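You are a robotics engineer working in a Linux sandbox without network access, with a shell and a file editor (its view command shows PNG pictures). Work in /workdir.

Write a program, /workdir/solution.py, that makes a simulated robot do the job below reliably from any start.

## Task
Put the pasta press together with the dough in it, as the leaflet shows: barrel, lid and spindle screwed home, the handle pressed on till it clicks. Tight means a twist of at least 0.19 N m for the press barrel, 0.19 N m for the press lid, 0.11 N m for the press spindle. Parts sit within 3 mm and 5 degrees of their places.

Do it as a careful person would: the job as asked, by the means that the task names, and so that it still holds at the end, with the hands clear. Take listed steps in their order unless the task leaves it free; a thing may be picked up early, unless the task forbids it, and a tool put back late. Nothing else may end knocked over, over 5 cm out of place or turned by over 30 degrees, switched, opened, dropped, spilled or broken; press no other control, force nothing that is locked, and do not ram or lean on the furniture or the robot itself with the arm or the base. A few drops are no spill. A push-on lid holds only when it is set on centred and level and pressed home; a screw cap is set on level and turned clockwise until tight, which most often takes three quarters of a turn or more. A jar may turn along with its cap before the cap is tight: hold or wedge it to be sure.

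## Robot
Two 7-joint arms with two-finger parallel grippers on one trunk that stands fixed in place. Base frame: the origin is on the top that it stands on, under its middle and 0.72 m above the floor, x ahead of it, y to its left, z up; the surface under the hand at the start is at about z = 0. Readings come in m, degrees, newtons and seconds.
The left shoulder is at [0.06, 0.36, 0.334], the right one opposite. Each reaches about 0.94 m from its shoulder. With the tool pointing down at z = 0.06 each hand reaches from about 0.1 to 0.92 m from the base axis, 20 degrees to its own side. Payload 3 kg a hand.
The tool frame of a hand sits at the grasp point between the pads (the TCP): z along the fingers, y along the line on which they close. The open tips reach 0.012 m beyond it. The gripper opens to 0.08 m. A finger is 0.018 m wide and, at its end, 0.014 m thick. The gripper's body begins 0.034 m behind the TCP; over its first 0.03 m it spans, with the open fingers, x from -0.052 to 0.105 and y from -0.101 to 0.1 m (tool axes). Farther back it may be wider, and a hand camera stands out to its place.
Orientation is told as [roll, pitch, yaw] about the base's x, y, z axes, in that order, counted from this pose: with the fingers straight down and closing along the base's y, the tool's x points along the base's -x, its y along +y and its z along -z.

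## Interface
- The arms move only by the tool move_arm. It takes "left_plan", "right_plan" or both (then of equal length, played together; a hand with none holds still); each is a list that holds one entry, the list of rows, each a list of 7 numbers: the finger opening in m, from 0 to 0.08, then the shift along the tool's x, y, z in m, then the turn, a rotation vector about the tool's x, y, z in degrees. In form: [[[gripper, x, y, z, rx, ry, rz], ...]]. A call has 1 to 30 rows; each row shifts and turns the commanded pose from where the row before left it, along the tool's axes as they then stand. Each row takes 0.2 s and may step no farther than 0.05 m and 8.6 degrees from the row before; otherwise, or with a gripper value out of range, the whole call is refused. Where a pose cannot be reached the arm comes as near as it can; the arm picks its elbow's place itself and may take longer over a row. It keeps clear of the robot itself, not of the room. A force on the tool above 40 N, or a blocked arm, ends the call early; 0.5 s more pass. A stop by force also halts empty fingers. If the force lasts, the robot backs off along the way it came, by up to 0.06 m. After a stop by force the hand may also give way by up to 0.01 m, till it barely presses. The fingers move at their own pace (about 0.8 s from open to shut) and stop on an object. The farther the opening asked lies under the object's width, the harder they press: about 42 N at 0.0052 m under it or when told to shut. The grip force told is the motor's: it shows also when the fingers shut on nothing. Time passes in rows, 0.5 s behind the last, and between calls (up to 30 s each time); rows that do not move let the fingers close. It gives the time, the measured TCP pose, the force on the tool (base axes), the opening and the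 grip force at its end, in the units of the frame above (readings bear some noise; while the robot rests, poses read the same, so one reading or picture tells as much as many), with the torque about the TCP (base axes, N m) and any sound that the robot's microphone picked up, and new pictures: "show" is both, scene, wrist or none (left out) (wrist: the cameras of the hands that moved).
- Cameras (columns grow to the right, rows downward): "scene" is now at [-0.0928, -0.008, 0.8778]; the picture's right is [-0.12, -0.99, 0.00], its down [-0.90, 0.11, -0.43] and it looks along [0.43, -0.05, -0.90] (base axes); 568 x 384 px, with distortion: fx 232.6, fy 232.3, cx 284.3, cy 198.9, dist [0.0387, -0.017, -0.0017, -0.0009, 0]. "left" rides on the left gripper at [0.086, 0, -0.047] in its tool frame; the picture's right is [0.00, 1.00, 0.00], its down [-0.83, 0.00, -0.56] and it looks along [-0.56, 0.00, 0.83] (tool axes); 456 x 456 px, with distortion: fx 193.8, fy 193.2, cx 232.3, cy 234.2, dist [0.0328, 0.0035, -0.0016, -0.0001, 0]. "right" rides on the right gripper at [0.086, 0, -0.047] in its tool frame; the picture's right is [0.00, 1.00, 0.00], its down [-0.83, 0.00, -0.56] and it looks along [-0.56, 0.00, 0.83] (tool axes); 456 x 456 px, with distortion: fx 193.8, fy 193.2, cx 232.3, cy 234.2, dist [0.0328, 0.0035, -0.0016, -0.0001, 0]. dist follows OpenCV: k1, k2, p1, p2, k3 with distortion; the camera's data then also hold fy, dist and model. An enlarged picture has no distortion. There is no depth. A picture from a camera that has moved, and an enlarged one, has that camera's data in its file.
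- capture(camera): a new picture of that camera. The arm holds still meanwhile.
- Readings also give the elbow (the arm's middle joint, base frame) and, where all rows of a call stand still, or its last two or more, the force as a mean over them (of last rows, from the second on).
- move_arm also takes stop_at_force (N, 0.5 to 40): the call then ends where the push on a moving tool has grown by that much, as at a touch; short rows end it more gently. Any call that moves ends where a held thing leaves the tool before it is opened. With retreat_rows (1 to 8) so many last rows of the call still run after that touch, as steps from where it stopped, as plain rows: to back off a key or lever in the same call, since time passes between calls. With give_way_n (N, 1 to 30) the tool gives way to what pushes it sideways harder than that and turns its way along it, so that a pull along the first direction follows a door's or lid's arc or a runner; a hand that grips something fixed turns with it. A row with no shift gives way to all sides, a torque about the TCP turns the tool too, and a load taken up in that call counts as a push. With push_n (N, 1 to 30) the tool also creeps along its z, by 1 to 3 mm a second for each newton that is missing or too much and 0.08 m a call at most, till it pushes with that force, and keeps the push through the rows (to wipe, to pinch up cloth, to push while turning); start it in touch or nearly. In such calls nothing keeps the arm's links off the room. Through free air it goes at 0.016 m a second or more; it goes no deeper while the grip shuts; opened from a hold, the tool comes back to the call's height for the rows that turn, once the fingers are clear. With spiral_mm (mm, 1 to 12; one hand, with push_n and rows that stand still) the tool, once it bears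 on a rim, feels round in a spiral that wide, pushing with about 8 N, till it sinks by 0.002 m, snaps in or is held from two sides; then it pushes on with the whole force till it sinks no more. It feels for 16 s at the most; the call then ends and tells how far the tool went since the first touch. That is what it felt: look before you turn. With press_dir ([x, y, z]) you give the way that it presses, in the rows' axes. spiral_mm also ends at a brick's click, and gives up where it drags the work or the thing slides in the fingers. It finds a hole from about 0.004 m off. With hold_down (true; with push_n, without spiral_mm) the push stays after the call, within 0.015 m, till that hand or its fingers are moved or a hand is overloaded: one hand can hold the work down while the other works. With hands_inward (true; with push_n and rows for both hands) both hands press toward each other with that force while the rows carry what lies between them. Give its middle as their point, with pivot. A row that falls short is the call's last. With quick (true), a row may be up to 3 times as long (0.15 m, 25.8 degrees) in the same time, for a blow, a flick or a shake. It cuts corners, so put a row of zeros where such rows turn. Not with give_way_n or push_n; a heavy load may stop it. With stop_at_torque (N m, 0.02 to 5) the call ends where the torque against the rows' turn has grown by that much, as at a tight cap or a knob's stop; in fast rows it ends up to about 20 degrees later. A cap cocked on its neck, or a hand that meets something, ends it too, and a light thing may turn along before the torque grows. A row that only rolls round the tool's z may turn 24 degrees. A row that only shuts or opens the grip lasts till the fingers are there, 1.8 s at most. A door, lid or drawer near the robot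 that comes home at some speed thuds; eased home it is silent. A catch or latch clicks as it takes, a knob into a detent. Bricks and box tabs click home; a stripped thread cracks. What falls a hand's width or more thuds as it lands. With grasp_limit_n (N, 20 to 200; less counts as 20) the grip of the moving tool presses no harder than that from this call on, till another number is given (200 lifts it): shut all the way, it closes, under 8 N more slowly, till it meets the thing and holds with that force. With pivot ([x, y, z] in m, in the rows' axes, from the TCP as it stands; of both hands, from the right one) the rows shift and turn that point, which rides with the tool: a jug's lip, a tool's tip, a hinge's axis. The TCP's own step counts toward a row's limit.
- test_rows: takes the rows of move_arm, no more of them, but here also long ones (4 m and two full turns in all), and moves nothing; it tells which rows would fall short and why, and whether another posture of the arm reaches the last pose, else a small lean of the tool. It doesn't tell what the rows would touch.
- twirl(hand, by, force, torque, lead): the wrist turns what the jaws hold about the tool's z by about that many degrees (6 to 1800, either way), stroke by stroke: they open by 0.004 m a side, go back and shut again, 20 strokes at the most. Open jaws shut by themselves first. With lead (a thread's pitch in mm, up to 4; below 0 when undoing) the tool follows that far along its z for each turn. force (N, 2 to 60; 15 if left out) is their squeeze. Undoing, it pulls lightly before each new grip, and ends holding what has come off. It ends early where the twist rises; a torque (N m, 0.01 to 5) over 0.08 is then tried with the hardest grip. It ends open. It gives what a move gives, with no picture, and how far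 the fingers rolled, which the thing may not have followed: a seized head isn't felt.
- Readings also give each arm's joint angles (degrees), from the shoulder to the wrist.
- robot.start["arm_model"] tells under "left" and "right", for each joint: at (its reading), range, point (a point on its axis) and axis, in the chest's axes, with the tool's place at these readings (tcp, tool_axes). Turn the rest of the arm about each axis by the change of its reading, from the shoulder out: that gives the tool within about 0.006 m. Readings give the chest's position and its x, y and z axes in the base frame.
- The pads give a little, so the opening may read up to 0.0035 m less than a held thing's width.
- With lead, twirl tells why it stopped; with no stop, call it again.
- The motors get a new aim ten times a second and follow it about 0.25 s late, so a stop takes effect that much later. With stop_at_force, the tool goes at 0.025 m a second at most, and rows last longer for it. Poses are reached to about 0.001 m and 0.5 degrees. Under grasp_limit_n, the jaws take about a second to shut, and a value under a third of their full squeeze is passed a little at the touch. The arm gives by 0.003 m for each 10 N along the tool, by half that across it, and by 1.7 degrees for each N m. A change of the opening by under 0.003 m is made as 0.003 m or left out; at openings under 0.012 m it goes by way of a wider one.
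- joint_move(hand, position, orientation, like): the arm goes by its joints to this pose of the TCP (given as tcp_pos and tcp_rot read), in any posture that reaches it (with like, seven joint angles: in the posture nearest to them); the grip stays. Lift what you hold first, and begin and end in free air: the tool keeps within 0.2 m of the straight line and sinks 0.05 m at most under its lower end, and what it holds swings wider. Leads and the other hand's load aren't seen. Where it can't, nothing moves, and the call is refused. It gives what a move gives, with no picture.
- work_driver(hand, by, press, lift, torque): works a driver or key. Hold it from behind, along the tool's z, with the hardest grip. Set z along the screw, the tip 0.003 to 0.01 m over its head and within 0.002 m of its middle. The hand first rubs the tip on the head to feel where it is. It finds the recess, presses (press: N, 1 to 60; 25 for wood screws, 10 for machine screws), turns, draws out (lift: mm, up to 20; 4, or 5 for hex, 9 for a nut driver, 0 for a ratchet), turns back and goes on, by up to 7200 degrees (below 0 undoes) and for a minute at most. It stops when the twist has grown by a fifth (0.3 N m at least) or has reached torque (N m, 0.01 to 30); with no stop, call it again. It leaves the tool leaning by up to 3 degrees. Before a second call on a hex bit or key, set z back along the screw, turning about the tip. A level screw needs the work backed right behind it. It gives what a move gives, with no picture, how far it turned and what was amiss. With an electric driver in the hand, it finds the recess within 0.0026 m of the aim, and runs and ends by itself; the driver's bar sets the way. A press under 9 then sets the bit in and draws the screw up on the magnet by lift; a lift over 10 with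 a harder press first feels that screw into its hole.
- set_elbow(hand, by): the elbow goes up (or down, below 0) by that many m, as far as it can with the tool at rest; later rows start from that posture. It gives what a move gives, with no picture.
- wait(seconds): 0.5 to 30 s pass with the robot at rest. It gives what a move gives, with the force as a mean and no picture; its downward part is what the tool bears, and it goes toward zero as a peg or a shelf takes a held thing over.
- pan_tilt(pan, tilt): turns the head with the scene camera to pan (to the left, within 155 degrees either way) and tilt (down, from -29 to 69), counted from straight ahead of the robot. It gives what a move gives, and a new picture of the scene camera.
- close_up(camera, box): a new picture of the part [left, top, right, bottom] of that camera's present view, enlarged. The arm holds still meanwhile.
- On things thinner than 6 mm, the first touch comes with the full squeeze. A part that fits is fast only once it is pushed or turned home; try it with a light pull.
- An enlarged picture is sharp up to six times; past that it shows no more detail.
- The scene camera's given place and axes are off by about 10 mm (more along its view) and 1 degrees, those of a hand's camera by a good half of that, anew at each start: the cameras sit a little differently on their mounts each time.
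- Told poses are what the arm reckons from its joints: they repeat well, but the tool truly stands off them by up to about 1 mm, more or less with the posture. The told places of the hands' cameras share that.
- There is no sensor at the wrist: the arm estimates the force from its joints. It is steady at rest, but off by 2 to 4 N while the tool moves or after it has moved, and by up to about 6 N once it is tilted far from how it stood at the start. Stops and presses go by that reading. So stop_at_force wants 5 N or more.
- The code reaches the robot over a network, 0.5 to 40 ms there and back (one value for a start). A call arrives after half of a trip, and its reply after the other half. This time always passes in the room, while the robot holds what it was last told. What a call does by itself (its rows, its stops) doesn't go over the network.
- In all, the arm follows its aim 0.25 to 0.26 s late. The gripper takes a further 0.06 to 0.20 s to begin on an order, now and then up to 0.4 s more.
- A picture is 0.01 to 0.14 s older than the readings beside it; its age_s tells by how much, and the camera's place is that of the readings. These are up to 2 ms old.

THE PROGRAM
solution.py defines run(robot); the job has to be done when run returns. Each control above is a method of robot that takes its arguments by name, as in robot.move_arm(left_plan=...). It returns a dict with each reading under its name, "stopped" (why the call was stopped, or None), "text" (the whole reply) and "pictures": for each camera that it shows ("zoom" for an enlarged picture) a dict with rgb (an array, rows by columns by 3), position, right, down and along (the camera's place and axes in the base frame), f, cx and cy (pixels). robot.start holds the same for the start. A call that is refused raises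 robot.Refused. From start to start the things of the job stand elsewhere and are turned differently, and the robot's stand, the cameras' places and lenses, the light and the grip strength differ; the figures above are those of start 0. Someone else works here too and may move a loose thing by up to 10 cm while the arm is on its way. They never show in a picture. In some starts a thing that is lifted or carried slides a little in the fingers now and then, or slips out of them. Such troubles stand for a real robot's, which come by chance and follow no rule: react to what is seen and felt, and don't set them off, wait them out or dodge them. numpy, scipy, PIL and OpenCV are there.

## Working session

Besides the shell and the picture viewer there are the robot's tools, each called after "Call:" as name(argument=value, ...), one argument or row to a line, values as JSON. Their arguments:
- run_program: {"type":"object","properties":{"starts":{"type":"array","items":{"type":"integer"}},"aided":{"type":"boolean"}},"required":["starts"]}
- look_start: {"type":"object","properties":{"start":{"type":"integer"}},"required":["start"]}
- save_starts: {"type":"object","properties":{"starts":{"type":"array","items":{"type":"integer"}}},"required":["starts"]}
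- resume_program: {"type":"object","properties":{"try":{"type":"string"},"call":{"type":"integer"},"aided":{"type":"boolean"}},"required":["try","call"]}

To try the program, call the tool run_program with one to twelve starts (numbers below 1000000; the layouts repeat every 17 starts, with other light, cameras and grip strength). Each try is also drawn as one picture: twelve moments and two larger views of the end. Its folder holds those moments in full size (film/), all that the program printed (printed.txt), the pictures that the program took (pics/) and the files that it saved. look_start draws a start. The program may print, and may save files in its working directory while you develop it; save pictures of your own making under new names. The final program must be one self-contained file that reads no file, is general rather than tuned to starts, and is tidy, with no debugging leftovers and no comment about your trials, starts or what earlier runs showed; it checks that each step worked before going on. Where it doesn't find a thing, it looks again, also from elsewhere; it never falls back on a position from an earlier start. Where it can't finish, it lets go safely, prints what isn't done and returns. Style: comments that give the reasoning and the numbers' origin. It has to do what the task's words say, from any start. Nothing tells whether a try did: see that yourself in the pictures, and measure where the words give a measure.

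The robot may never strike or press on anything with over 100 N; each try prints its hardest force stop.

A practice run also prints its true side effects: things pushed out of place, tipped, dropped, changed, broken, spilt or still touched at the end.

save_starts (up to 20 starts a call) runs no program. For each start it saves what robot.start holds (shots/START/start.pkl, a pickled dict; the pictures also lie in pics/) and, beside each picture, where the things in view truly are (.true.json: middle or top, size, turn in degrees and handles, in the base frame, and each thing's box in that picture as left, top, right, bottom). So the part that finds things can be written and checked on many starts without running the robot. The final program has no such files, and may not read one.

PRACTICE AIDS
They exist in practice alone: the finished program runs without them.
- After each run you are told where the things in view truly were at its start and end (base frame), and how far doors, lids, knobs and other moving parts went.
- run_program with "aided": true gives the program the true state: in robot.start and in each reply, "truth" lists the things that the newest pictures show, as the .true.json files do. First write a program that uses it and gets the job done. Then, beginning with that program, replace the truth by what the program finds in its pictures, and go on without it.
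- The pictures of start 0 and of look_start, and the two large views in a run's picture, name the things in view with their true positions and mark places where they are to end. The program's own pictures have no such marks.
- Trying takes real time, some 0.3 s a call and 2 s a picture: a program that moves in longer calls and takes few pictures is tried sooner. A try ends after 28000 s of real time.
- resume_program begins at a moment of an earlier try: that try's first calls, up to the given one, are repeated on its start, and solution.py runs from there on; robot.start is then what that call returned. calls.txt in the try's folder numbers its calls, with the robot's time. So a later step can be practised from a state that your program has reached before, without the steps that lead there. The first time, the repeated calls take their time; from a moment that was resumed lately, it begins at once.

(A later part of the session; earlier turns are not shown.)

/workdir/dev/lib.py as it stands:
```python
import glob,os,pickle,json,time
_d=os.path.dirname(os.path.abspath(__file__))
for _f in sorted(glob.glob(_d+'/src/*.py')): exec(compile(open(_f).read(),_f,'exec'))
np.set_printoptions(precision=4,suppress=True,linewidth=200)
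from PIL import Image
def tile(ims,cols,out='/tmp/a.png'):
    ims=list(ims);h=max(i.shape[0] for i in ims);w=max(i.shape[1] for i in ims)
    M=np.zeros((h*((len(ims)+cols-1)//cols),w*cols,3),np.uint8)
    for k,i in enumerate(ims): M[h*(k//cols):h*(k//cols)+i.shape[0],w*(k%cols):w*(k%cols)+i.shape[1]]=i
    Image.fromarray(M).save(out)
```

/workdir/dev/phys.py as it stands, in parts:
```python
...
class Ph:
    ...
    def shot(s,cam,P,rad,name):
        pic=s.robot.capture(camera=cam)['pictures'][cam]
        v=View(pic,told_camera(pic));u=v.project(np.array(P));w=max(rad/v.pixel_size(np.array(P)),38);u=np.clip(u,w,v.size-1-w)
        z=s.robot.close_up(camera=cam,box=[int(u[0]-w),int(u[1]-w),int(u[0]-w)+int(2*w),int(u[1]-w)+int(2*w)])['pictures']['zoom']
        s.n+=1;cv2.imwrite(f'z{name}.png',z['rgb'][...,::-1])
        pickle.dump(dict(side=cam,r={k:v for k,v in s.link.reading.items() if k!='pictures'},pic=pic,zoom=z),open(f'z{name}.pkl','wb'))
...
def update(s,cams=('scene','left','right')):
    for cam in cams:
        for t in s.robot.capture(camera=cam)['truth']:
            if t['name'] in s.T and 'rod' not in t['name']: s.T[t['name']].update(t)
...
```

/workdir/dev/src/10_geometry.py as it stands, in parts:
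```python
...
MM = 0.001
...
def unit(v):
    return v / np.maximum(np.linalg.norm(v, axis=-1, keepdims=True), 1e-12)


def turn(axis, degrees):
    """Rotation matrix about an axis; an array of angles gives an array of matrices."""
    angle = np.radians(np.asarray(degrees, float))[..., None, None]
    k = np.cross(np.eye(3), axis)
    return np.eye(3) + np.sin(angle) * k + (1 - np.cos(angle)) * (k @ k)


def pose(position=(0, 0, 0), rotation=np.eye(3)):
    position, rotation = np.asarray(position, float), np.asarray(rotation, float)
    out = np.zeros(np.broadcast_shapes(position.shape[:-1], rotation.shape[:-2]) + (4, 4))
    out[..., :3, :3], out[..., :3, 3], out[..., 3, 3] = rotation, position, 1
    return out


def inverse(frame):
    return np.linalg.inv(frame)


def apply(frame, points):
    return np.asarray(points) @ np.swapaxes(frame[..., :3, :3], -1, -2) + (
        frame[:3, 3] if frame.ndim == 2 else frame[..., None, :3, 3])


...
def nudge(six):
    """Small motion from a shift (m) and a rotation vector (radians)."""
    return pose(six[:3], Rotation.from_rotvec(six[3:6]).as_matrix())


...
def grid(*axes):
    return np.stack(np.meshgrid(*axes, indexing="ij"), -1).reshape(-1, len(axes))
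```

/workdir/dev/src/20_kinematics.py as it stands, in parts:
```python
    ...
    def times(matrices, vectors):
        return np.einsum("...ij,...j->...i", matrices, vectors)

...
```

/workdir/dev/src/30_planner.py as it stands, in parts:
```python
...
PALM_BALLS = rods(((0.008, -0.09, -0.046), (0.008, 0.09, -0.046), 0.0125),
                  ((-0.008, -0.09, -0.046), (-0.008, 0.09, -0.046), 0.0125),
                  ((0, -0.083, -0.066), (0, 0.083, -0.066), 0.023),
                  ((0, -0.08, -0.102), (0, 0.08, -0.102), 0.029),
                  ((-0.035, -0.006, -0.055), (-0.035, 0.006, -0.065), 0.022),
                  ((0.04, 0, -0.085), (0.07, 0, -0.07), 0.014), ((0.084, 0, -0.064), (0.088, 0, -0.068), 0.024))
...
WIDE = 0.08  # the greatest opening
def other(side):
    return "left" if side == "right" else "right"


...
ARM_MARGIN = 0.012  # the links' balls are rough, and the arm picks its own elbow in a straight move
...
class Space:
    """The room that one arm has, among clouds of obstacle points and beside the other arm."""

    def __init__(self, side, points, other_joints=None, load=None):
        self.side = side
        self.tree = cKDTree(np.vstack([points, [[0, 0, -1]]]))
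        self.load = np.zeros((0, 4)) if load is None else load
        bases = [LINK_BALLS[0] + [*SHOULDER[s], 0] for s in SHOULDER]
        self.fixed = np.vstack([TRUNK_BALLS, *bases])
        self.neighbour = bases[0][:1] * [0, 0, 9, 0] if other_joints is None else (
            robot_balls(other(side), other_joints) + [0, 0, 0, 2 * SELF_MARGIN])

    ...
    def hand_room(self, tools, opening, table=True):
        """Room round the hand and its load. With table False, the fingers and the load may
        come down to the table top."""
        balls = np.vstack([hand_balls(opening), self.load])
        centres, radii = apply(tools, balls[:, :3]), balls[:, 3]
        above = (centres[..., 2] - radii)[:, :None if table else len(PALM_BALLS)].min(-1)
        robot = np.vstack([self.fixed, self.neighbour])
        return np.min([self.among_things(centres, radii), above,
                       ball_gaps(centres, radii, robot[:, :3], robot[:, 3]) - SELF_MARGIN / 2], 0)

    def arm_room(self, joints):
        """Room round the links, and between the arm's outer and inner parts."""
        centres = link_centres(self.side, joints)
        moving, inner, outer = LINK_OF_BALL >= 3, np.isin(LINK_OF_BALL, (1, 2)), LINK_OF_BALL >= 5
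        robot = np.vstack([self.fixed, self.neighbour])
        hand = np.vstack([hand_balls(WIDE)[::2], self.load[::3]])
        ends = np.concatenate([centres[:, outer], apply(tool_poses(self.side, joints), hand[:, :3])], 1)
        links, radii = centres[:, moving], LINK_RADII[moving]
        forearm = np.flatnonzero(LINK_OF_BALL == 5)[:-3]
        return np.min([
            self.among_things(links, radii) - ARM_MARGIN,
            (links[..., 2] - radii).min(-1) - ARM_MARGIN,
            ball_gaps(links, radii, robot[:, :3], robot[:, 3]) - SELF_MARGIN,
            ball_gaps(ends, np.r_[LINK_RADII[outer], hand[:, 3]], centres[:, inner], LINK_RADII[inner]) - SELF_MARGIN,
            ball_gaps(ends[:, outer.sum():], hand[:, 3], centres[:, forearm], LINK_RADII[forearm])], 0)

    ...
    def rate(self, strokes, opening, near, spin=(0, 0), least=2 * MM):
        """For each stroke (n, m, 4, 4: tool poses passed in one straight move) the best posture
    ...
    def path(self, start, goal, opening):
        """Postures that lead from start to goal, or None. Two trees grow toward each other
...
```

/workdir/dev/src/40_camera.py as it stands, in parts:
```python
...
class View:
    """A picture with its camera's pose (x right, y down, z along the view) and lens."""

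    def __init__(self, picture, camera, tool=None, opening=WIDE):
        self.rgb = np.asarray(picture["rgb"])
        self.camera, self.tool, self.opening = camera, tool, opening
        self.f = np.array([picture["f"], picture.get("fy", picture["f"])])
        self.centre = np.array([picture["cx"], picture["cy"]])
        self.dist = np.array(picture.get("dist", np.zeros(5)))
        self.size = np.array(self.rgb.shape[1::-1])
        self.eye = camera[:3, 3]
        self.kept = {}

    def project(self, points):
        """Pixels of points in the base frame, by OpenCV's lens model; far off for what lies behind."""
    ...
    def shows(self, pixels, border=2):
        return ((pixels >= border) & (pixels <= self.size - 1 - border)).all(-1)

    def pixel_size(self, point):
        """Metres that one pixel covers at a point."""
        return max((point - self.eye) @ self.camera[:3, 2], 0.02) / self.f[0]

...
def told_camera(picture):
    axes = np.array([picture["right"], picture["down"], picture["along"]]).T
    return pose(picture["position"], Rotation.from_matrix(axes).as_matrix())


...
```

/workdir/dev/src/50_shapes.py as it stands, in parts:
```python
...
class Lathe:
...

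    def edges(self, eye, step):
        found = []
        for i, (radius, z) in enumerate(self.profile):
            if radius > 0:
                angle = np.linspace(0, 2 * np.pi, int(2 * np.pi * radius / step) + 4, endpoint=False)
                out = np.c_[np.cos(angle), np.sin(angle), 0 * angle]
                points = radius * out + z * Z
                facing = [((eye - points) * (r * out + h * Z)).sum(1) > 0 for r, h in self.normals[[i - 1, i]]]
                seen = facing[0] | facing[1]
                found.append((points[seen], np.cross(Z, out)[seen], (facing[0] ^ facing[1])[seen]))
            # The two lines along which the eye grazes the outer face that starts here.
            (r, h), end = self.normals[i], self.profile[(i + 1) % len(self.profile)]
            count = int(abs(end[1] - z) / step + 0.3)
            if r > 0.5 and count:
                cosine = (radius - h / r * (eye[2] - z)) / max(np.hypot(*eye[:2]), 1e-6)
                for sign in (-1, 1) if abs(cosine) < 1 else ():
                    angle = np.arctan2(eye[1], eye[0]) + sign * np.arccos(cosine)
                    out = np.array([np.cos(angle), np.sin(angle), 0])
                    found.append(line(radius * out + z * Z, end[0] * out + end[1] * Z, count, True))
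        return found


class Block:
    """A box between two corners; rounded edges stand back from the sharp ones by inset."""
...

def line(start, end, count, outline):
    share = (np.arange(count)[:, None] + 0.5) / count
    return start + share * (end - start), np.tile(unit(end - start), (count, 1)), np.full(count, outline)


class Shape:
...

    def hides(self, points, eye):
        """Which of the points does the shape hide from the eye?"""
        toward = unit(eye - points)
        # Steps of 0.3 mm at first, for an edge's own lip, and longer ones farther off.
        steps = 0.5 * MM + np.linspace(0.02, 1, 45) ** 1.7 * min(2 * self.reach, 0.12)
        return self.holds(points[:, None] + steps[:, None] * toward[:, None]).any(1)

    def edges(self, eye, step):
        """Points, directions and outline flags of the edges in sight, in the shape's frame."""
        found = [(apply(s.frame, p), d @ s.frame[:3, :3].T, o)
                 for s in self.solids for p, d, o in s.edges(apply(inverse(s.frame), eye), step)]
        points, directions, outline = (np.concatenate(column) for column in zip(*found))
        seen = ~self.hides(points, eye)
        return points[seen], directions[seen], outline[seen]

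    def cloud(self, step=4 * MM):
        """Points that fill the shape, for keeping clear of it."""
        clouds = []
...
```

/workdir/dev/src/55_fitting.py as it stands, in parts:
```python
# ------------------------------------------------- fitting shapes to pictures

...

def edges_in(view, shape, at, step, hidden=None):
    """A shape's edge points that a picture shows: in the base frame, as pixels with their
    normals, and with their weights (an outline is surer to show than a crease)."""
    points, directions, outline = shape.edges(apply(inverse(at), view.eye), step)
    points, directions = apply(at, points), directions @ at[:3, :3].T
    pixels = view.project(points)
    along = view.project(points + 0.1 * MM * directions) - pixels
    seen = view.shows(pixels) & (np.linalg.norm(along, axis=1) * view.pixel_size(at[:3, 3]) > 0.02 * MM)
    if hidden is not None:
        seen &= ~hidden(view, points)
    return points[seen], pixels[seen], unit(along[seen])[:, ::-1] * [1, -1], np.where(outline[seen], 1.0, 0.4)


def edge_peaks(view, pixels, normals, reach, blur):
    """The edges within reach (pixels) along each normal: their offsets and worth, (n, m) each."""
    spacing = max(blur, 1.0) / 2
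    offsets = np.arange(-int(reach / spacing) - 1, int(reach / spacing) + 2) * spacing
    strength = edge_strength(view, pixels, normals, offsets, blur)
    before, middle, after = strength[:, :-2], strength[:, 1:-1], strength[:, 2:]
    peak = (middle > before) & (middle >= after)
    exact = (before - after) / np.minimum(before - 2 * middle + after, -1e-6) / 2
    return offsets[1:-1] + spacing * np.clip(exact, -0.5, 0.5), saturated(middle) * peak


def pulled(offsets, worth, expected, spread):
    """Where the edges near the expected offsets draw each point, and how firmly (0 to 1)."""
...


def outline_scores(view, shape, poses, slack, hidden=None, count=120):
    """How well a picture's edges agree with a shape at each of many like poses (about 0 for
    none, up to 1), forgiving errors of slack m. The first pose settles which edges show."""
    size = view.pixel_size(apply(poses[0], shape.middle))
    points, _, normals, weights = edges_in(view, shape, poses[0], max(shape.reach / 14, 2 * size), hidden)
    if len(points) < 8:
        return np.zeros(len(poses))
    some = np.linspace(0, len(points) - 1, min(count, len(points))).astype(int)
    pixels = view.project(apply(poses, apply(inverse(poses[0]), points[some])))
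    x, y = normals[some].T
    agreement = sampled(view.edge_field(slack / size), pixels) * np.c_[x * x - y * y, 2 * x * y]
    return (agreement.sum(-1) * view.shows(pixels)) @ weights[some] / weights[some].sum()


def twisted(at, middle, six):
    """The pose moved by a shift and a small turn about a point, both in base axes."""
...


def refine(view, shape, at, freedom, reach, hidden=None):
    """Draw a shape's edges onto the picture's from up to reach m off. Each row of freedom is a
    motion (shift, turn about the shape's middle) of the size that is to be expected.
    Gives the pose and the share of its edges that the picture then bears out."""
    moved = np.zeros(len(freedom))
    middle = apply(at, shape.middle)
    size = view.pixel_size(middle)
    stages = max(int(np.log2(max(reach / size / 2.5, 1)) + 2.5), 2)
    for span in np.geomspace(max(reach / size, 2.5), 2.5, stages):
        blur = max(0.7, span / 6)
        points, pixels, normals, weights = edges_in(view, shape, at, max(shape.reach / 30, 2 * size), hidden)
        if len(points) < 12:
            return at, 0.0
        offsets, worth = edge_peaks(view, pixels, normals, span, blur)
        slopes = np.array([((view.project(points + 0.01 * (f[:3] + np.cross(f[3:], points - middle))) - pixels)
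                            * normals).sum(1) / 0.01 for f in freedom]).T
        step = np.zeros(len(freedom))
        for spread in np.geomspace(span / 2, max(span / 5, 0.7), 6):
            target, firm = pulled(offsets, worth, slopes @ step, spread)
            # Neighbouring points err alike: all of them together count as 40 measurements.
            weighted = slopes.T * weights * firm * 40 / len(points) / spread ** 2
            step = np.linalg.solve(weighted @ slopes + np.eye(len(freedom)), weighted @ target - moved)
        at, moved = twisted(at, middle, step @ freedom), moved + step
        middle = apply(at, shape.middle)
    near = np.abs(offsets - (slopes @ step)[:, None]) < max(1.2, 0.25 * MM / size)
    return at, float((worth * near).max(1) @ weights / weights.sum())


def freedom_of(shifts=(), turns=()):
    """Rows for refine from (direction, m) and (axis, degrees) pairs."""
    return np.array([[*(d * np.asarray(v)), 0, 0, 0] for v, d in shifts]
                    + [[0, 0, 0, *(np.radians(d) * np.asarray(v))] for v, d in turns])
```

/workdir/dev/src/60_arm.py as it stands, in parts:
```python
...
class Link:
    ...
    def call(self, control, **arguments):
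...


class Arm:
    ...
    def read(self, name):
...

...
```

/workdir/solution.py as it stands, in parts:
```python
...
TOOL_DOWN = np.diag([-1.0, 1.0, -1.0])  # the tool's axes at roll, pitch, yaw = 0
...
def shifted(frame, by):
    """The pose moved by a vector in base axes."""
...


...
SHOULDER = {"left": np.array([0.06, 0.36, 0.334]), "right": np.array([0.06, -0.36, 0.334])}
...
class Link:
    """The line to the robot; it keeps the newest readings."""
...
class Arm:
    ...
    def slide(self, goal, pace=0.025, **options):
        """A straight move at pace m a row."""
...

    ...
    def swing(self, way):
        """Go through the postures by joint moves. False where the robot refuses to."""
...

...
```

View /tmp/a.png

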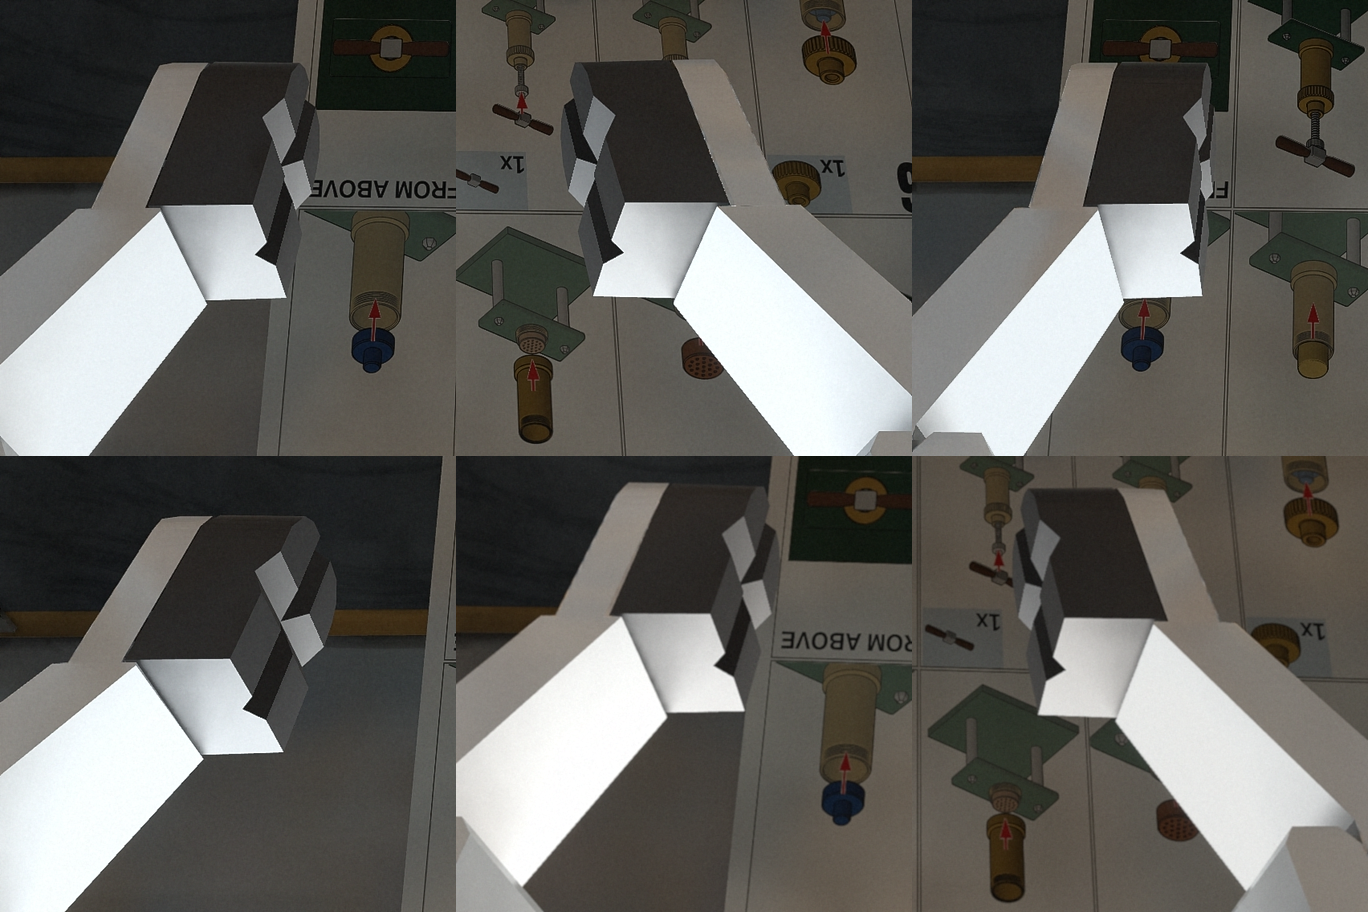

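```bash
cd /workdir/dev; cat > f2.py <<'E'
from lib import *
from scipy.optimize import least_squares
F=pickle.load(open('fingers0.pkl','rb'));mounts=pickle.load(open('mounts0.pkl','rb'))
def V(i): e=F[i];return View(e['zoom'],mounts[e['side']]),e['r'][e['side']+'_gripper_width']
obs={'A':{0:(147,207),3:(1086-912,205),6:(123,660-456)},'B':{0:(253,205),3:(1187-912,204),6:(231,658-456)},'C':{0:(286,297),3:(1201-912,295),6:(283,751-456)},
'D':{0:(206,300),3:(1123-912,298),6:(204,755-456)},'E':{0:(161,208),3:(1100-912,207),6:(135,663-456)},'F':{0:(207,66),3:(1117-912,65),6:(212,518-456)},
'G':{0:(92,208),3:(1031-912,207),6:(68,662-456)},'K':{0:(76,210),3:(1015-912,208),6:(52,663-456)},'d1':{0:(263,117),3:(1183-912,116),6:(255,570-456)},'d2':{0:(283,99),3:(1199-912,97),6:(283,552-456)},'v':{0:(255,253),3:(1182-912,251),6:(244,707-456)}}
for k,o in obs.items():
    def r(p): return np.concatenate([V(i)[0].project((p*MM+[0,V(i)[1]/2,0])*[1,-1,1])-u for i,u in o.items()])
    s=least_squares(r,np.array([0,5.,0]));print(k,s.x.round(2),np.abs(s.fun).max().round(1))
v,w=V(0)
for k,u,x in (('I',(0,364),9),('J',(89,455),-9),('K2',(0,274),9),('H',(160,68),9)):
    d=v.camera[:3,:3]@np.r_[(np.array(u)-v.centre)/v.f,1];p=v.eye+d*(x*MM-v.eye[0])/d[0];print(k,(p*[1,-1,1]-[0,w/2,0])*1000)
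E
./py f2.py
```

```text
A [ 8.81  8.23 -5.1 ] 0.8
B [ 7.5  -0.61 -4.24] 0.6
C [-9.6  -0.47 -4.26] 0.4
D [-9.68  7.57 -4.52] 0.8
E [ 9.09  6.83 -5.43] 0.7
F [ 6.83  9.   11.36] 0.9
G [ 8.66 13.17 -5.15] 0.7
K [ 8.55 14.61 -5.2 ] 0.7
d1 [8.14 0.79 4.26] 0.5
d2 [ 6.79 -0.28  7.28] 1.2
v [-0.45  0.65 -4.47] 1.2
I [  9.      14.5    -17.3601]
J [ -9.      13.3887 -17.4556]
K2 [  9.      18.1327 -10.8633]
H [ 9.     12.7578  9.3554]
```

```bash
cd /workdir/dev; cat > f3.py <<'E'
from lib import *
from scipy.optimize import least_squares
F=pickle.load(open('fingers0.pkl','rb'));mounts=pickle.load(open('mounts0.pkl','rb'))
P0=dict(px=8.6,zb=-4.5,yf=-0.3,y1=8.3,y2=13.1,px2=8.6,bx=9.0,ye=7.0,yi=14.5,yk=14.6,yo=18.1,x0=-0.3,xt=7,zt=11.3,ye2=7.0,yi2=14.0)
def lines(p):
    globals().update(p)
    return np.array([[(px,yf+.7,zb),(px,y1-2.2,zb)],[(-px,yf+.7,zb),(-px,6,zb)],[(px,y1,zb+1),(px,y1,7)],[(px2,y2,zb+1),(px2,y2,7)],
      [(px-.7,yf,zb),(2.5,yf,zb)],[(-2.5,yf,zb),(-px+.7,yf,zb)],[(bx,ye,-5.4),(bx,yi,-17.4)],[(-bx,ye2,-5.4),(-bx,yi2,-17.4)],[(bx,yk,-5.4),(bx,yo,-10.9)],[(xt,2,zt),(xt,12,zt)]])+[x0,0,0]
def pts(p,w,n=10):
    Ln=lines(p)*MM+[0,w/2,0];Ln=np.vstack([Ln,Ln*[1,-1,1]]);s=(np.arange(n)[:,None,None]+.5)/n
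    return (Ln[:,0]+s*(Ln[:,1]-Ln[:,0])).reshape(-1,3),np.tile(unit(Ln[:,1]-Ln[:,0]),(n,1)),np.tile(np.arange(len(Ln))%(len(Ln)//2),n)
p=dict(P0);M=dict(mounts)
for it in range(5):
    data=[]
    for e in F:
        if e['name']!='finger': continue
        v=View(e['zoom'],M[e['side']]);w=e['r'][e['side']+'_gripper_width'];P,Dn,k=pts(p,w);u=v.project(P);n=unit(v.project(P+1e-4*Dn)-u)[:,::-1]*[1,-1]
        ok=v.shows(u,6);off,worth=edge_peaks(v,u[ok],n[ok],8 if it<2 else 3,0.7);t,firm=pulled(off,worth,np.zeros(ok.sum()),4 if it<2 else 1.5)
        data.append((e,v,w,ok,u[ok]+t[:,None]*n[ok],n[ok],firm,k[ok]))
    def un(x): return dict(zip(P0,x[12:])),{s:mounts[s]@nudge(x[6*i:6*i+6]*np.r_[[MM]*3,[np.radians(.15)]*3]) for i,s in enumerate(mounts)}
    def res(x,per=False):
        p,M=un(x);o=[]
        for e,v,w,ok,t,n,firm,k in data:
            v.camera=M[e['side']];v.eye=v.camera[:3,3]
            o.append(((v.project(pts(p,w)[0][ok])-t)*n).sum(1)*firm)
        return np.concatenate(o) if per else np.concatenate(o+[x[:12]*3,(x[12:]-list(P0.values()))*.5])
    r=least_squares(res,np.r_[np.zeros(12),list(p.values())],loss='soft_l1',f_scale=0.7);p,M=un(r.x)
print({k:round(v,2) for k,v in p.items()},r.x[:12].round(2));R=res(r.x,True);K=np.concatenate([d[-1] for d in data]);Fi=np.concatenate([d[-2] for d in data])
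for k in range(10): print(k,R[K==k].mean().round(2),R[K==k].std().round(2),Fi[K==k].mean().round(2))
ims=[]
for i in (4,11):
    e,v,w,ok,t,n,firm,k=data[i];im=cv2.resize(v.rgb,None,fx=1.5,fy=1.5)
    for u in v.project(pts(p,w)[0][ok]): cv2.circle(im,tuple(((u+.5)*1.5-.5).round().astype(int).tolist()),1,(255,0,0),-1)
    ims.append(im)
tile(ims,2);print(lines(p).round(2).tolist());pickle.dump(M,open('mounts0f.pkl','wb'))
E
./py f3.py
```

```text
{'px': np.float64(8.77), 'zb': np.float64(-4.57), 'yf': np.float64(-0.25), 'y1': np.float64(9.33), 'y2': np.float64(14.09), 'px2': np.float64(8.88), 'bx': np.float64(9.52), 'ye': np.float64(7.49), 'yi': np.float64(15.21), 'yk': np.float64(15.1), 'yo': np.float64(18.73), 'x0': np.float64(-0.78), 'xt': np.float64(7.82), 'zt': np.float64(11.37), 'ye2': np.float64(8.43), 'yi2': np.float64(14.62)} [-0.75 -0.16 -0.05 -1.03  1.23 -0.2   0.62  0.18  0.02  0.3  -0.87 -1.37]
0 -0.01 0.14 0.8
1 -0.02 0.41 0.79
2 -0.02 0.42 0.66
3 -0.01 0.38 0.62
4 0.07 0.69 0.61
5 0.01 0.61 0.69
6 -0.08 0.38 0.53
7 0.07 0.39 0.72
8 -0.08 0.47 0.62
9 0.12 0.41 0.73
[[[7.99, 0.45, -4.57], [7.99, 7.13, -4.57]], [[-9.56, 0.45, -4.57], [-9.56, 6.0, -4.57]], [[7.99, 9.33, -3.57], [7.99, 9.33, 7.0]], [[8.09, 14.09, -3.57], [8.09, 14.09, 7.0]], [[7.29, -0.25, -4.57], [1.72, -0.25, -4.57]], [[-3.28, -0.25, -4.57], [-8.86, -0.25, -4.57]], [[8.74, 7.49, -5.4], [8.74, 15.21, -17.4]], [[-10.3, 8.43, -5.4], [-10.3, 14.62, -17.4]], [[8.74, 15.1, -5.4], [8.74, 18.73, -10.9]], [[7.03, 2.0, 11.37], [7.03, 12.0, 11.37]]]
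```

View /tmp/a.png

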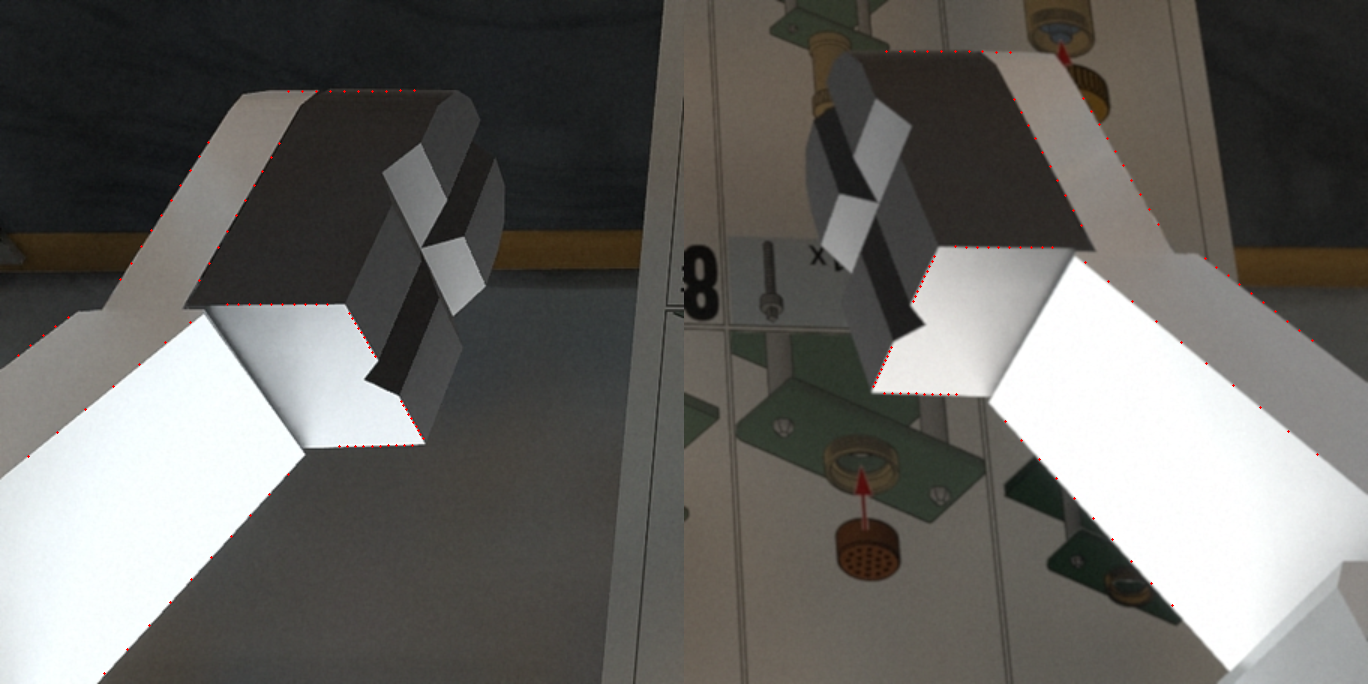

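```bash
cd /workdir/dev; sed -i 's/x0=-0.3/x0=0.0/; s/+\[x0,0,0\]/+[0,0,0]/; s/x\[:12\]\*3/x[:12]*1/' f3.py; ./py f3.py | cut -c1-900
python3 - <<'E'
import re
p='/workdir/dev/src/50_shapes.py';s=open(p).read()
a=s.index("    def hides(self, points, eye):");b=s.index("    def edges(self, eye, step):\n        \"\"\"Points, directions")
s=s[:a]+'''    def hides(self, points, eye):
        """Which of the points does the shape hide from the eye? Each line of sight is tried
        where it crosses a solid's bounds, in steps that begin short for an edge's own lip."""
        hidden = np.zeros(len(points), bool)
        for s in self.solids:
            back = inverse(s.frame)
            start = apply(back, points)
            sight = apply(back, eye) - start + 1e-9
            ends = (s.bounds[:, None] - start) / sight
            near = np.maximum(ends.min(0).max(1), 0.5 * MM / np.linalg.norm(sight, axis=1))
            far = np.minimum(ends.max(0).min(1), 1)
            i = np.flatnonzero((near < far) & ~hidden)
            shares = near[i, None] + (far - near)[i, None] * np.linspace(0.01, 1, 24) ** 1.7
            hidden[i] = s.holds(start[i, None] + shares[..., None] * sight[i, None]).any(1)
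        return hidden

'''+s[b:]
s=s.replace('''def line(start''','''class Wire(Block):
    """Straight edges without a body, as pairs of ends."""

    def __init__(self, ends, frame=np.eye(4)):
        super().__init__(np.min(ends, (0, 1)), np.max(ends, (0, 1)), frame=frame)
        self.ends = np.array(ends) * MM

    def holds(self, points):
        return np.zeros(points.shape[:-1], bool)

    def edges(self, eye, step):
        return [line(a, b, int(np.linalg.norm(b - a) / step) + 1, True) for a, b in self.ends]


def line(start''')
open(p,'w').write(s)
E
```

```text
{'px': np.float64(8.85), 'zb': np.float64(-4.86), 'yf': np.float64(-0.05), 'y1': np.float64(9.5), 'y2': np.float64(14.33), 'px2': np.float64(8.91), 'bx': np.float64(9.46), 'ye': np.float64(7.67), 'yi': np.float64(15.41), 'yk': np.float64(15.29), 'yo': np.float64(18.89), 'x0': np.float64(0.0), 'xt': np.float64(7.79), 'zt': np.float64(11.18), 'ye2': np.float64(8.34), 'yi2': np.float64(14.63)} [-1.42 -1.05 -0.96 -2.02  3.23 -1.18  1.29 -0.6  -0.93 -0.22 -2.88 -0.5 ]
0 0.02 0.14 0.8
1 -0.02 0.36 0.79
2 -0.02 0.36 0.79
3 -0.09 0.4 0.75
4 0.02 0.4 0.74
5 0.03 0.35 0.78
6 -0.04 0.43 0.71
7 -0.01 0.35 0.79
8 -0.09 0.34 0.76
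9 0.12 0.36 0.74
[[[8.85, 0.65, -4.86], [8.85, 7.3, -4.86]], [[-8.85, 0.65, -4.86], [-8.85, 6.0, -4.86]], [[8.85, 9.5, -3.86], [8.85, 9.5, 7.0]], [[8.91, 14.33, -3.86], [8.91, 14.33, 7.0]], [[8.15, -0.05, -4.86], [2.5, -0.05, -4.86]], [[-2.5, -0.05, -4.86], [-8.15, -0.05, -4.86]], [[9.46, 7.67, -5.4], [9.46, 15.41, -17.4]], [[-9.46, 8.34, -5.4], [-9.46, 14.63, -17.4]], [[9.46, 15.29, -5.4], [9.46, 18.89, -10.9]], [[7.79, 2.0, 11.18], [7.79, 12.0, 11.18]]]
```

```bash
cd /workdir/dev; python3 - <<'E'
p='/workdir/dev/src/55_fitting.py';s=open(p).read()
a=s.index("def edges_in(");b=s.index("def edge_peaks(")
s=s[:a]+'''def in_sight(view, points, others=()):
    """Which points are hidden neither by the camera's own hand nor by the other things?"""
    seen = view.shows(view.project(points))
    for shape, at in [*others, *view.own]:
        back = inverse(at)
        seen[seen] = ~shape.hides(apply(back, points[seen]), apply(back, view.eye))
    return seen


def edges_in(view, shape, at, step, others=()):
    """A shape's edge points that a picture shows: in the base frame, as pixels with their
    normals, and with their weights (an outline is surer to show than a crease)."""
    points, directions, outline = shape.edges(apply(inverse(at), view.eye), step)
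    points, directions = apply(at, points), directions @ at[:3, :3].T
    pixels = view.project(points)
    along = view.project(points + 0.1 * MM * directions) - pixels
    seen = in_sight(view, points, others)
    seen &= np.linalg.norm(along, axis=1) * view.pixel_size(apply(at, shape.middle)) > 0.02 * MM
    return points[seen], pixels[seen], unit(along[seen])[:, ::-1] * [1, -1], np.where(outline[seen], 1.0, 0.4)


'''+s[b:]
s=s.replace("slack, hidden=None, count=120","slack, others=(), count=120").replace("2 * size), hidden)\n    if len(points) < 8","2 * size), others)\n    if len(points) < 8")
a=s.index("def refine(");b=s.index("def freedom_of(")
s=s[:a]+'''def refine(views, shape, at, freedom, reach, others=()):
    """Draw a shape's edges onto the pictures' from up to reach m off. Each row of freedom is a
    motion (shift, turn about the shape's middle) of the size that is to be expected.
    Gives the pose and the share of its edges that the pictures then bear out."""
    moved = np.zeros(len(freedom))
    middle = apply(at, shape.middle)
    sizes = [view.pixel_size(middle) for view in views]
    least = 2.5 * min(sizes)
    for span in np.geomspace(max(reach, least), least, max(int(np.log2(max(reach / least, 1)) + 2.5), 2)):
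        found = []
        for view, size in zip(views, sizes):
            points, pixels, normals, weights = edges_in(view, shape, at, max(shape.reach / 30, 2 * size), others)
            if len(points) >= 6:
                far = max(span / size, 2.5)
                slopes = np.array([((view.project(points + 0.01 * (f[:3] + np.cross(f[3:], points - middle)))
                                     - pixels) * normals).sum(1) / 0.01 for f in freedom]).T
                found.append((*edge_peaks(view, pixels, normals, far, max(0.7, far / 6)), slopes, weights, far, size))
        if not found:
            return at, 0.0
        # Neighbouring points err alike: all of them together count as 40 measurements.
        each = 40 / sum(len(f[0]) for f in found)
        step = np.zeros(len(freedom))
        for narrowing in np.geomspace(2, 5, 6):
            matrix, pull = np.eye(len(freedom)), -moved
            for offsets, worth, slopes, weights, far, _ in found:
                spread = max(far / narrowing, 0.7)
                target, firm = pulled(offsets, worth, slopes @ step, spread)
                weighted = slopes.T * weights * firm * each / spread ** 2
                matrix, pull = matrix + weighted @ slopes, pull + weighted @ target
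            step = np.linalg.solve(matrix, pull)
        at, moved = twisted(at, middle, step @ freedom), moved + step
        middle = apply(at, shape.middle)
    borne = [(worth * (np.abs(offsets - (slopes @ step)[:, None]) < max(1.2, 0.25 * MM / size))).max(1) @ weights
             for offsets, worth, slopes, weights, _, size in found]
    return at, float(sum(borne) / sum(f[3].sum() for f in found))


'''+s[b:]
open(p,'w').write(s)
p='/workdir/dev/src/40_camera.py';s=open(p).read()
s=s.replace('''    """A picture with its camera's pose (x right, y down, z along the view) and lens."""

    def __init__(self, picture, camera, tool=None, opening=WIDE):
        self.rgb = np.asarray(picture["rgb"])
        self.camera, self.tool, self.opening = camera, tool, opening
''','''    """A picture with its camera's pose (x right, y down, z along the view) and lens, and the
    robot's own parts that stand in it, as (shape, pose)."""

    def __init__(self, picture, camera, own=()):
        self.rgb = np.asarray(picture["rgb"])
        self.camera, self.own = camera, own
''')
open(p,'w').write(s)
E
cat > src/65_eye.py <<'E'
# -------------------------------------------------------------- hand cameras

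# The edges of one finger that stand out in its camera's picture, in mm in tool axes with y
# counted from the pad: the pad's back face, its side, the slanting shank and the tip.
FINGER_EDGES = np.array([
    [(8.85, 0.6, -4.86), (8.85, 7.3, -4.86)], [(-8.85, 0.6, -4.86), (-8.85, 6, -4.86)],
    [(8.2, -0.05, -4.86), (2.5, -0.05, -4.86)], [(-2.5, -0.05, -4.86), (-8.2, -0.05, -4.86)],
    [(8.85, 9.5, -3.9), (8.85, 9.5, 7)], [(8.91, 14.33, -3.9), (8.91, 14.33, 7)],
    [(9.46, 7.67, -5.4), (9.46, 15.41, -17.4)], [(-9.46, 8.34, -5.4), (-9.46, 14.63, -17.4)],
    [(9.46, 15.29, -5.4), (9.46, 18.89, -10.9)], [(7.79, 2, 11.18), (7.79, 12, 11.18)]])


def hand_shape(opening):
    """What the hand hides from its own camera, with about 1 mm to spare all round."""
    solids = [Block((-26, -102, -110), (24, 102, -33))]
    for half in (0, 180):
        finger = pose(rotation=turn(Z, half)) @ pose(opening / 2 * Y)
        solids += [Block((-10, 0, -6), (10, 15.5, 13), frame=finger),
                   Block((-10.6, -4.5, -42), (10.6, 4.5, 2), frame=finger @ pose((0, 0.0115, -0.005), turn(X, 32))),
                   Block((-13, 8, -35), (13, 40, -27), frame=finger)]
    return Shape(*solids)


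class Eye:
    """The camera on one hand."""

    def __init__(self, arm):
        self.arm = arm
        self.lens = arm.link.call("capture", camera=arm.side)["pictures"][arm.side]
        self.mount = inverse(arm.tool) @ told_camera(self.lens)

    def view(self, picture):
        return View(picture, self.arm.tool @ self.mount, [(hand_shape(self.arm.opening), self.arm.tool)])

    def snap(self):
        return self.view(self.arm.link.call("capture", camera=self.arm.side)["pictures"][self.arm.side])

    def enlarged(self, middle, side):
        """A square of the present view; an enlargement shows no more detail past six times."""
        size = np.array(self.lens["rgb"].shape[1::-1])
        side = int(np.clip(side, size.min() / 6, size.min() - 1))
        corner = np.clip(np.subtract(middle, side / 2), 0, size - 1 - side).astype(int)
        reply = self.arm.link.call("close_up", camera=self.arm.side, box=[*corner.tolist(), *(corner + side).tolist()])
        return self.view(reply["pictures"]["zoom"])

    def close_up(self, points, margin):
        """A picture that takes in the points with a margin (m) round them."""
        whole = self.view(self.lens)
        pixels = np.clip(whole.project(points), 0, whole.size)
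        return self.enlarged((pixels.min(0) + pixels.max(0)) / 2,
                             np.ptp(pixels, axis=0).max() + 2 * margin / whole.pixel_size(np.mean(points, 0)))

    def calibrate(self):
        """The camera sits some mm and a degree off its told place. The hand's own open fingers
        are a known pattern in its view, so fitting their edges tells where it truly sits."""
        tool = self.arm.tool
        finger = FINGER_EDGES + [0, self.arm.opening / 2 / MM, 0]
        fingers = [finger, finger * [1, -1, 1]]
        views = [self.close_up(apply(tool, f.reshape(-1, 3) * MM), 0.012) for f in fingers]
        found, agreement = fit_fingers(views, Shape(Wire(np.vstack(fingers))), tool)
        if agreement > 0.5:
            self.mount = inverse(found) @ tool @ self.mount
        return agreement > 0.5


def fit_fingers(views, pattern, tool):
    for view in views:
        view.own = ()
    poses = tool @ pose(np.vstack([np.zeros(3), grid(*[np.arange(-15, 15.1, 1.25) * MM] * 3)]))
    scores = sum(outline_scores(view, pattern, poses, 0.8 * MM, count=60) for view in views)
    freedom = freedom_of([(a, 5 * MM) for a in np.eye(3)], [(a, 2) for a in np.eye(3)])
    fits = [refine(views, pattern, poses[i], freedom, 2 * MM) for i in np.argsort(-scores)[:12:3]]
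    return refine(views, pattern, max(fits, key=lambda fit: fit[1])[0], freedom, 0.5 * MM)
E
cat > f4.py <<'E'
from lib import *
F=pickle.load(open('fingers0.pkl','rb'));M=pickle.load(open('mounts0f.pkl','rb'))
NOM=pose([0.0857,0,-0.0475],Rotation.from_matrix([[0,-0.827,-0.5622],[1,0,0],[0,-0.5622,0.827]]).as_matrix())
for i in (0,3,6,9,12,15):
    s=F[i]['side'];w=F[i]['r'][s+'_gripper_width'];vs=[View(F[k]['zoom'],NOM) for k in (i,i+1)];f=FINGER_EDGES+[0,w/2/MM,0]
    t=time.time();at,q=fit_fingers(vs,Shape(Wire(np.vstack([f,f*[1,-1,1]]))),np.eye(4));d=inverse(M[s])@inverse(at)@NOM
    print(s,w,round(q,2),d[:3,3]*1000,Rotation.from_matrix(d[:3,:3]).as_rotvec(degrees=True),round(time.time()-t,1))
ims=[]
for i in (6,3):
    s=F[i]['side'];w=F[i]['r'][s+'_gripper_width'];v=View(F[i]['pic'],M[s],[(hand_shape(w),np.eye(4))])
    u=grid(np.arange(456),np.arange(456)).astype(float);r=cv2.undistortPoints(u[:,None],np.array([[v.f[0],0,v.centre[0]],[0,v.f[1],v.centre[1]],[0,0,1]]),v.dist)[:,0]
    seen=in_sight(v,apply(v.camera,np.c_[r,np.ones(len(r))]*.5)).reshape(456,456).T
    im=v.rgb.copy();im[cv2.Canny(seen.astype(np.uint8)*255,50,100)>0]=(255,0,0);ims.append(im)
tile(ims,2)
E
./py f4.py
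```

```text
left 0.0499 0.97 [-0.3853  0.0234  0.0975] [-0.0187  0.1979 -0.0886] 0.2
left 0.02 0.97 [-0.4622 -0.0138  0.0076] [-0.0136  0.2534 -0.1268] 0.3
left 0.08 0.97 [-0.4869 -0.0429 -0.0156] [-0.0214  0.2188 -0.1086] 0.2
right 0.0499 0.94 [0.096  0.0359 0.1372] [-0.0164 -0.0445  0.0289] 0.2
right 0.02 0.95 [ 0.19   -0.0289  0.0224] [-0.0191 -0.0886  0.0617] 0.3
right 0.0798 0.94 [ 0.0431 -0.0515 -0.0253] [-0.0211 -0.0243  0.0033] 0.2
```

View /tmp/a.png

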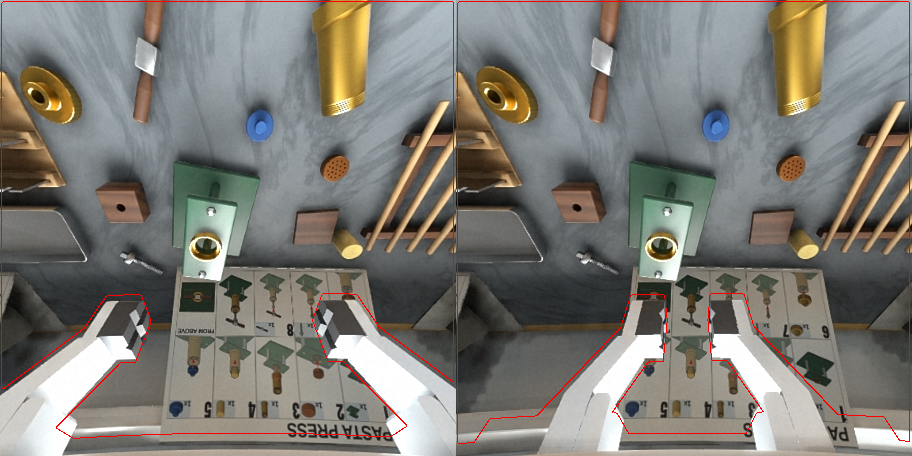

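```bash
cd /workdir/dev; python3 - <<'E'
p='/workdir/dev/src/30_planner.py';s=open(p).read()
s=s.replace("other_joints=None, load=None):\n        self.side = side","other_joints=None, load=None, floor=0.0):\n        self.side, self.floor = side, floor")
s=s.replace("[:, :None if table else len(PALM_BALLS)].min(-1)","[:, :None if table else len(PALM_BALLS)].min(-1) - self.floor")
s=s.replace("(links[..., 2] - radii).min(-1) - ARM_MARGIN","(links[..., 2] - radii).min(-1) - self.floor - ARM_MARGIN")
open(p,'w').write(s)
E
cat > collect2.py <<'E'

import pickle
def run(robot):
    link=Link(robot);A={s:Arm(link,s) for s in SHOULDER};E={};log=dict(start={k:v for k,v in robot.start.items()},mount={},told={},fing={},st=[])
    for s,a in A.items():
        if a.tool[2,3]<0.34: a.slide(shifted(a.tool,(0.34-a.tool[2,3])*Z))
        e=E[s]=Eye(a);log['told'][s]=e.mount.copy();ok=e.calibrate();log['mount'][s]=e.mount.copy()
        d=inverse(log['told'][s])@e.mount;print(s,ok,(d[:3,3]*1000).round(1),Rotation.from_matrix(d[:3,:3]).as_rotvec(degrees=True).round(2))
    offs=np.array([[0.045,0,0],[0,0.045,0],[-0.045,0,0],[0,-0.045,0],[0,0,0]])
    for s,y in (('left',0.6),('right',-0.6),('left',0.2),('right',-0.2)):
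        a=A[s];e=E[s];sp=Space(s,np.zeros((0,3)),A[other(s)].joints,floor=0.27)
        strokes=[]
        for yaw in (0,180,20,-20,160,200):
            R=turn(Z,yaw)@TOOL_DOWN@turn(Y,20);c=pose(np.array([0.31,y,0.45])-R@e.mount[:3,3],R);strokes.append([shifted(c,o) for o in offs])
        strokes=np.array(strokes);m,q=sp.rate(strokes,0.08,a.joints);print(s,y,m.round(2))
        for i in np.argsort(-m):
            if not np.isfinite(m[i]): continue
            way=sp.path(a.joints,q[i],0.08)
            if way and a.swing(way): break
        else: print('NO WAY');continue
        st=dict(side=s,y=y,pics=[],zooms=[])
        for T in strokes[i]:
            a.slide(T);r=robot.capture(camera=s);st['pics'].append((r['pictures'][s],a.tool));st['truth']=r.get('truth')
        for cx in (155,305):
            for cy in (125,275): 
                st['zooms'].append(robot.close_up(camera=s,box=[cx-80,cy-80,cx+80,cy+80])['pictures']['zoom'])
        log['st'].append(st);print(link.reading['t'],a.joints)
    pickle.dump(log,open('log.pkl','wb'))
E
cat src/*.py collect2.py > ../solution.py; df -h /workdir | tail -1
```

```text
/dev/vda        252G  1.9G   80G   3% /
```

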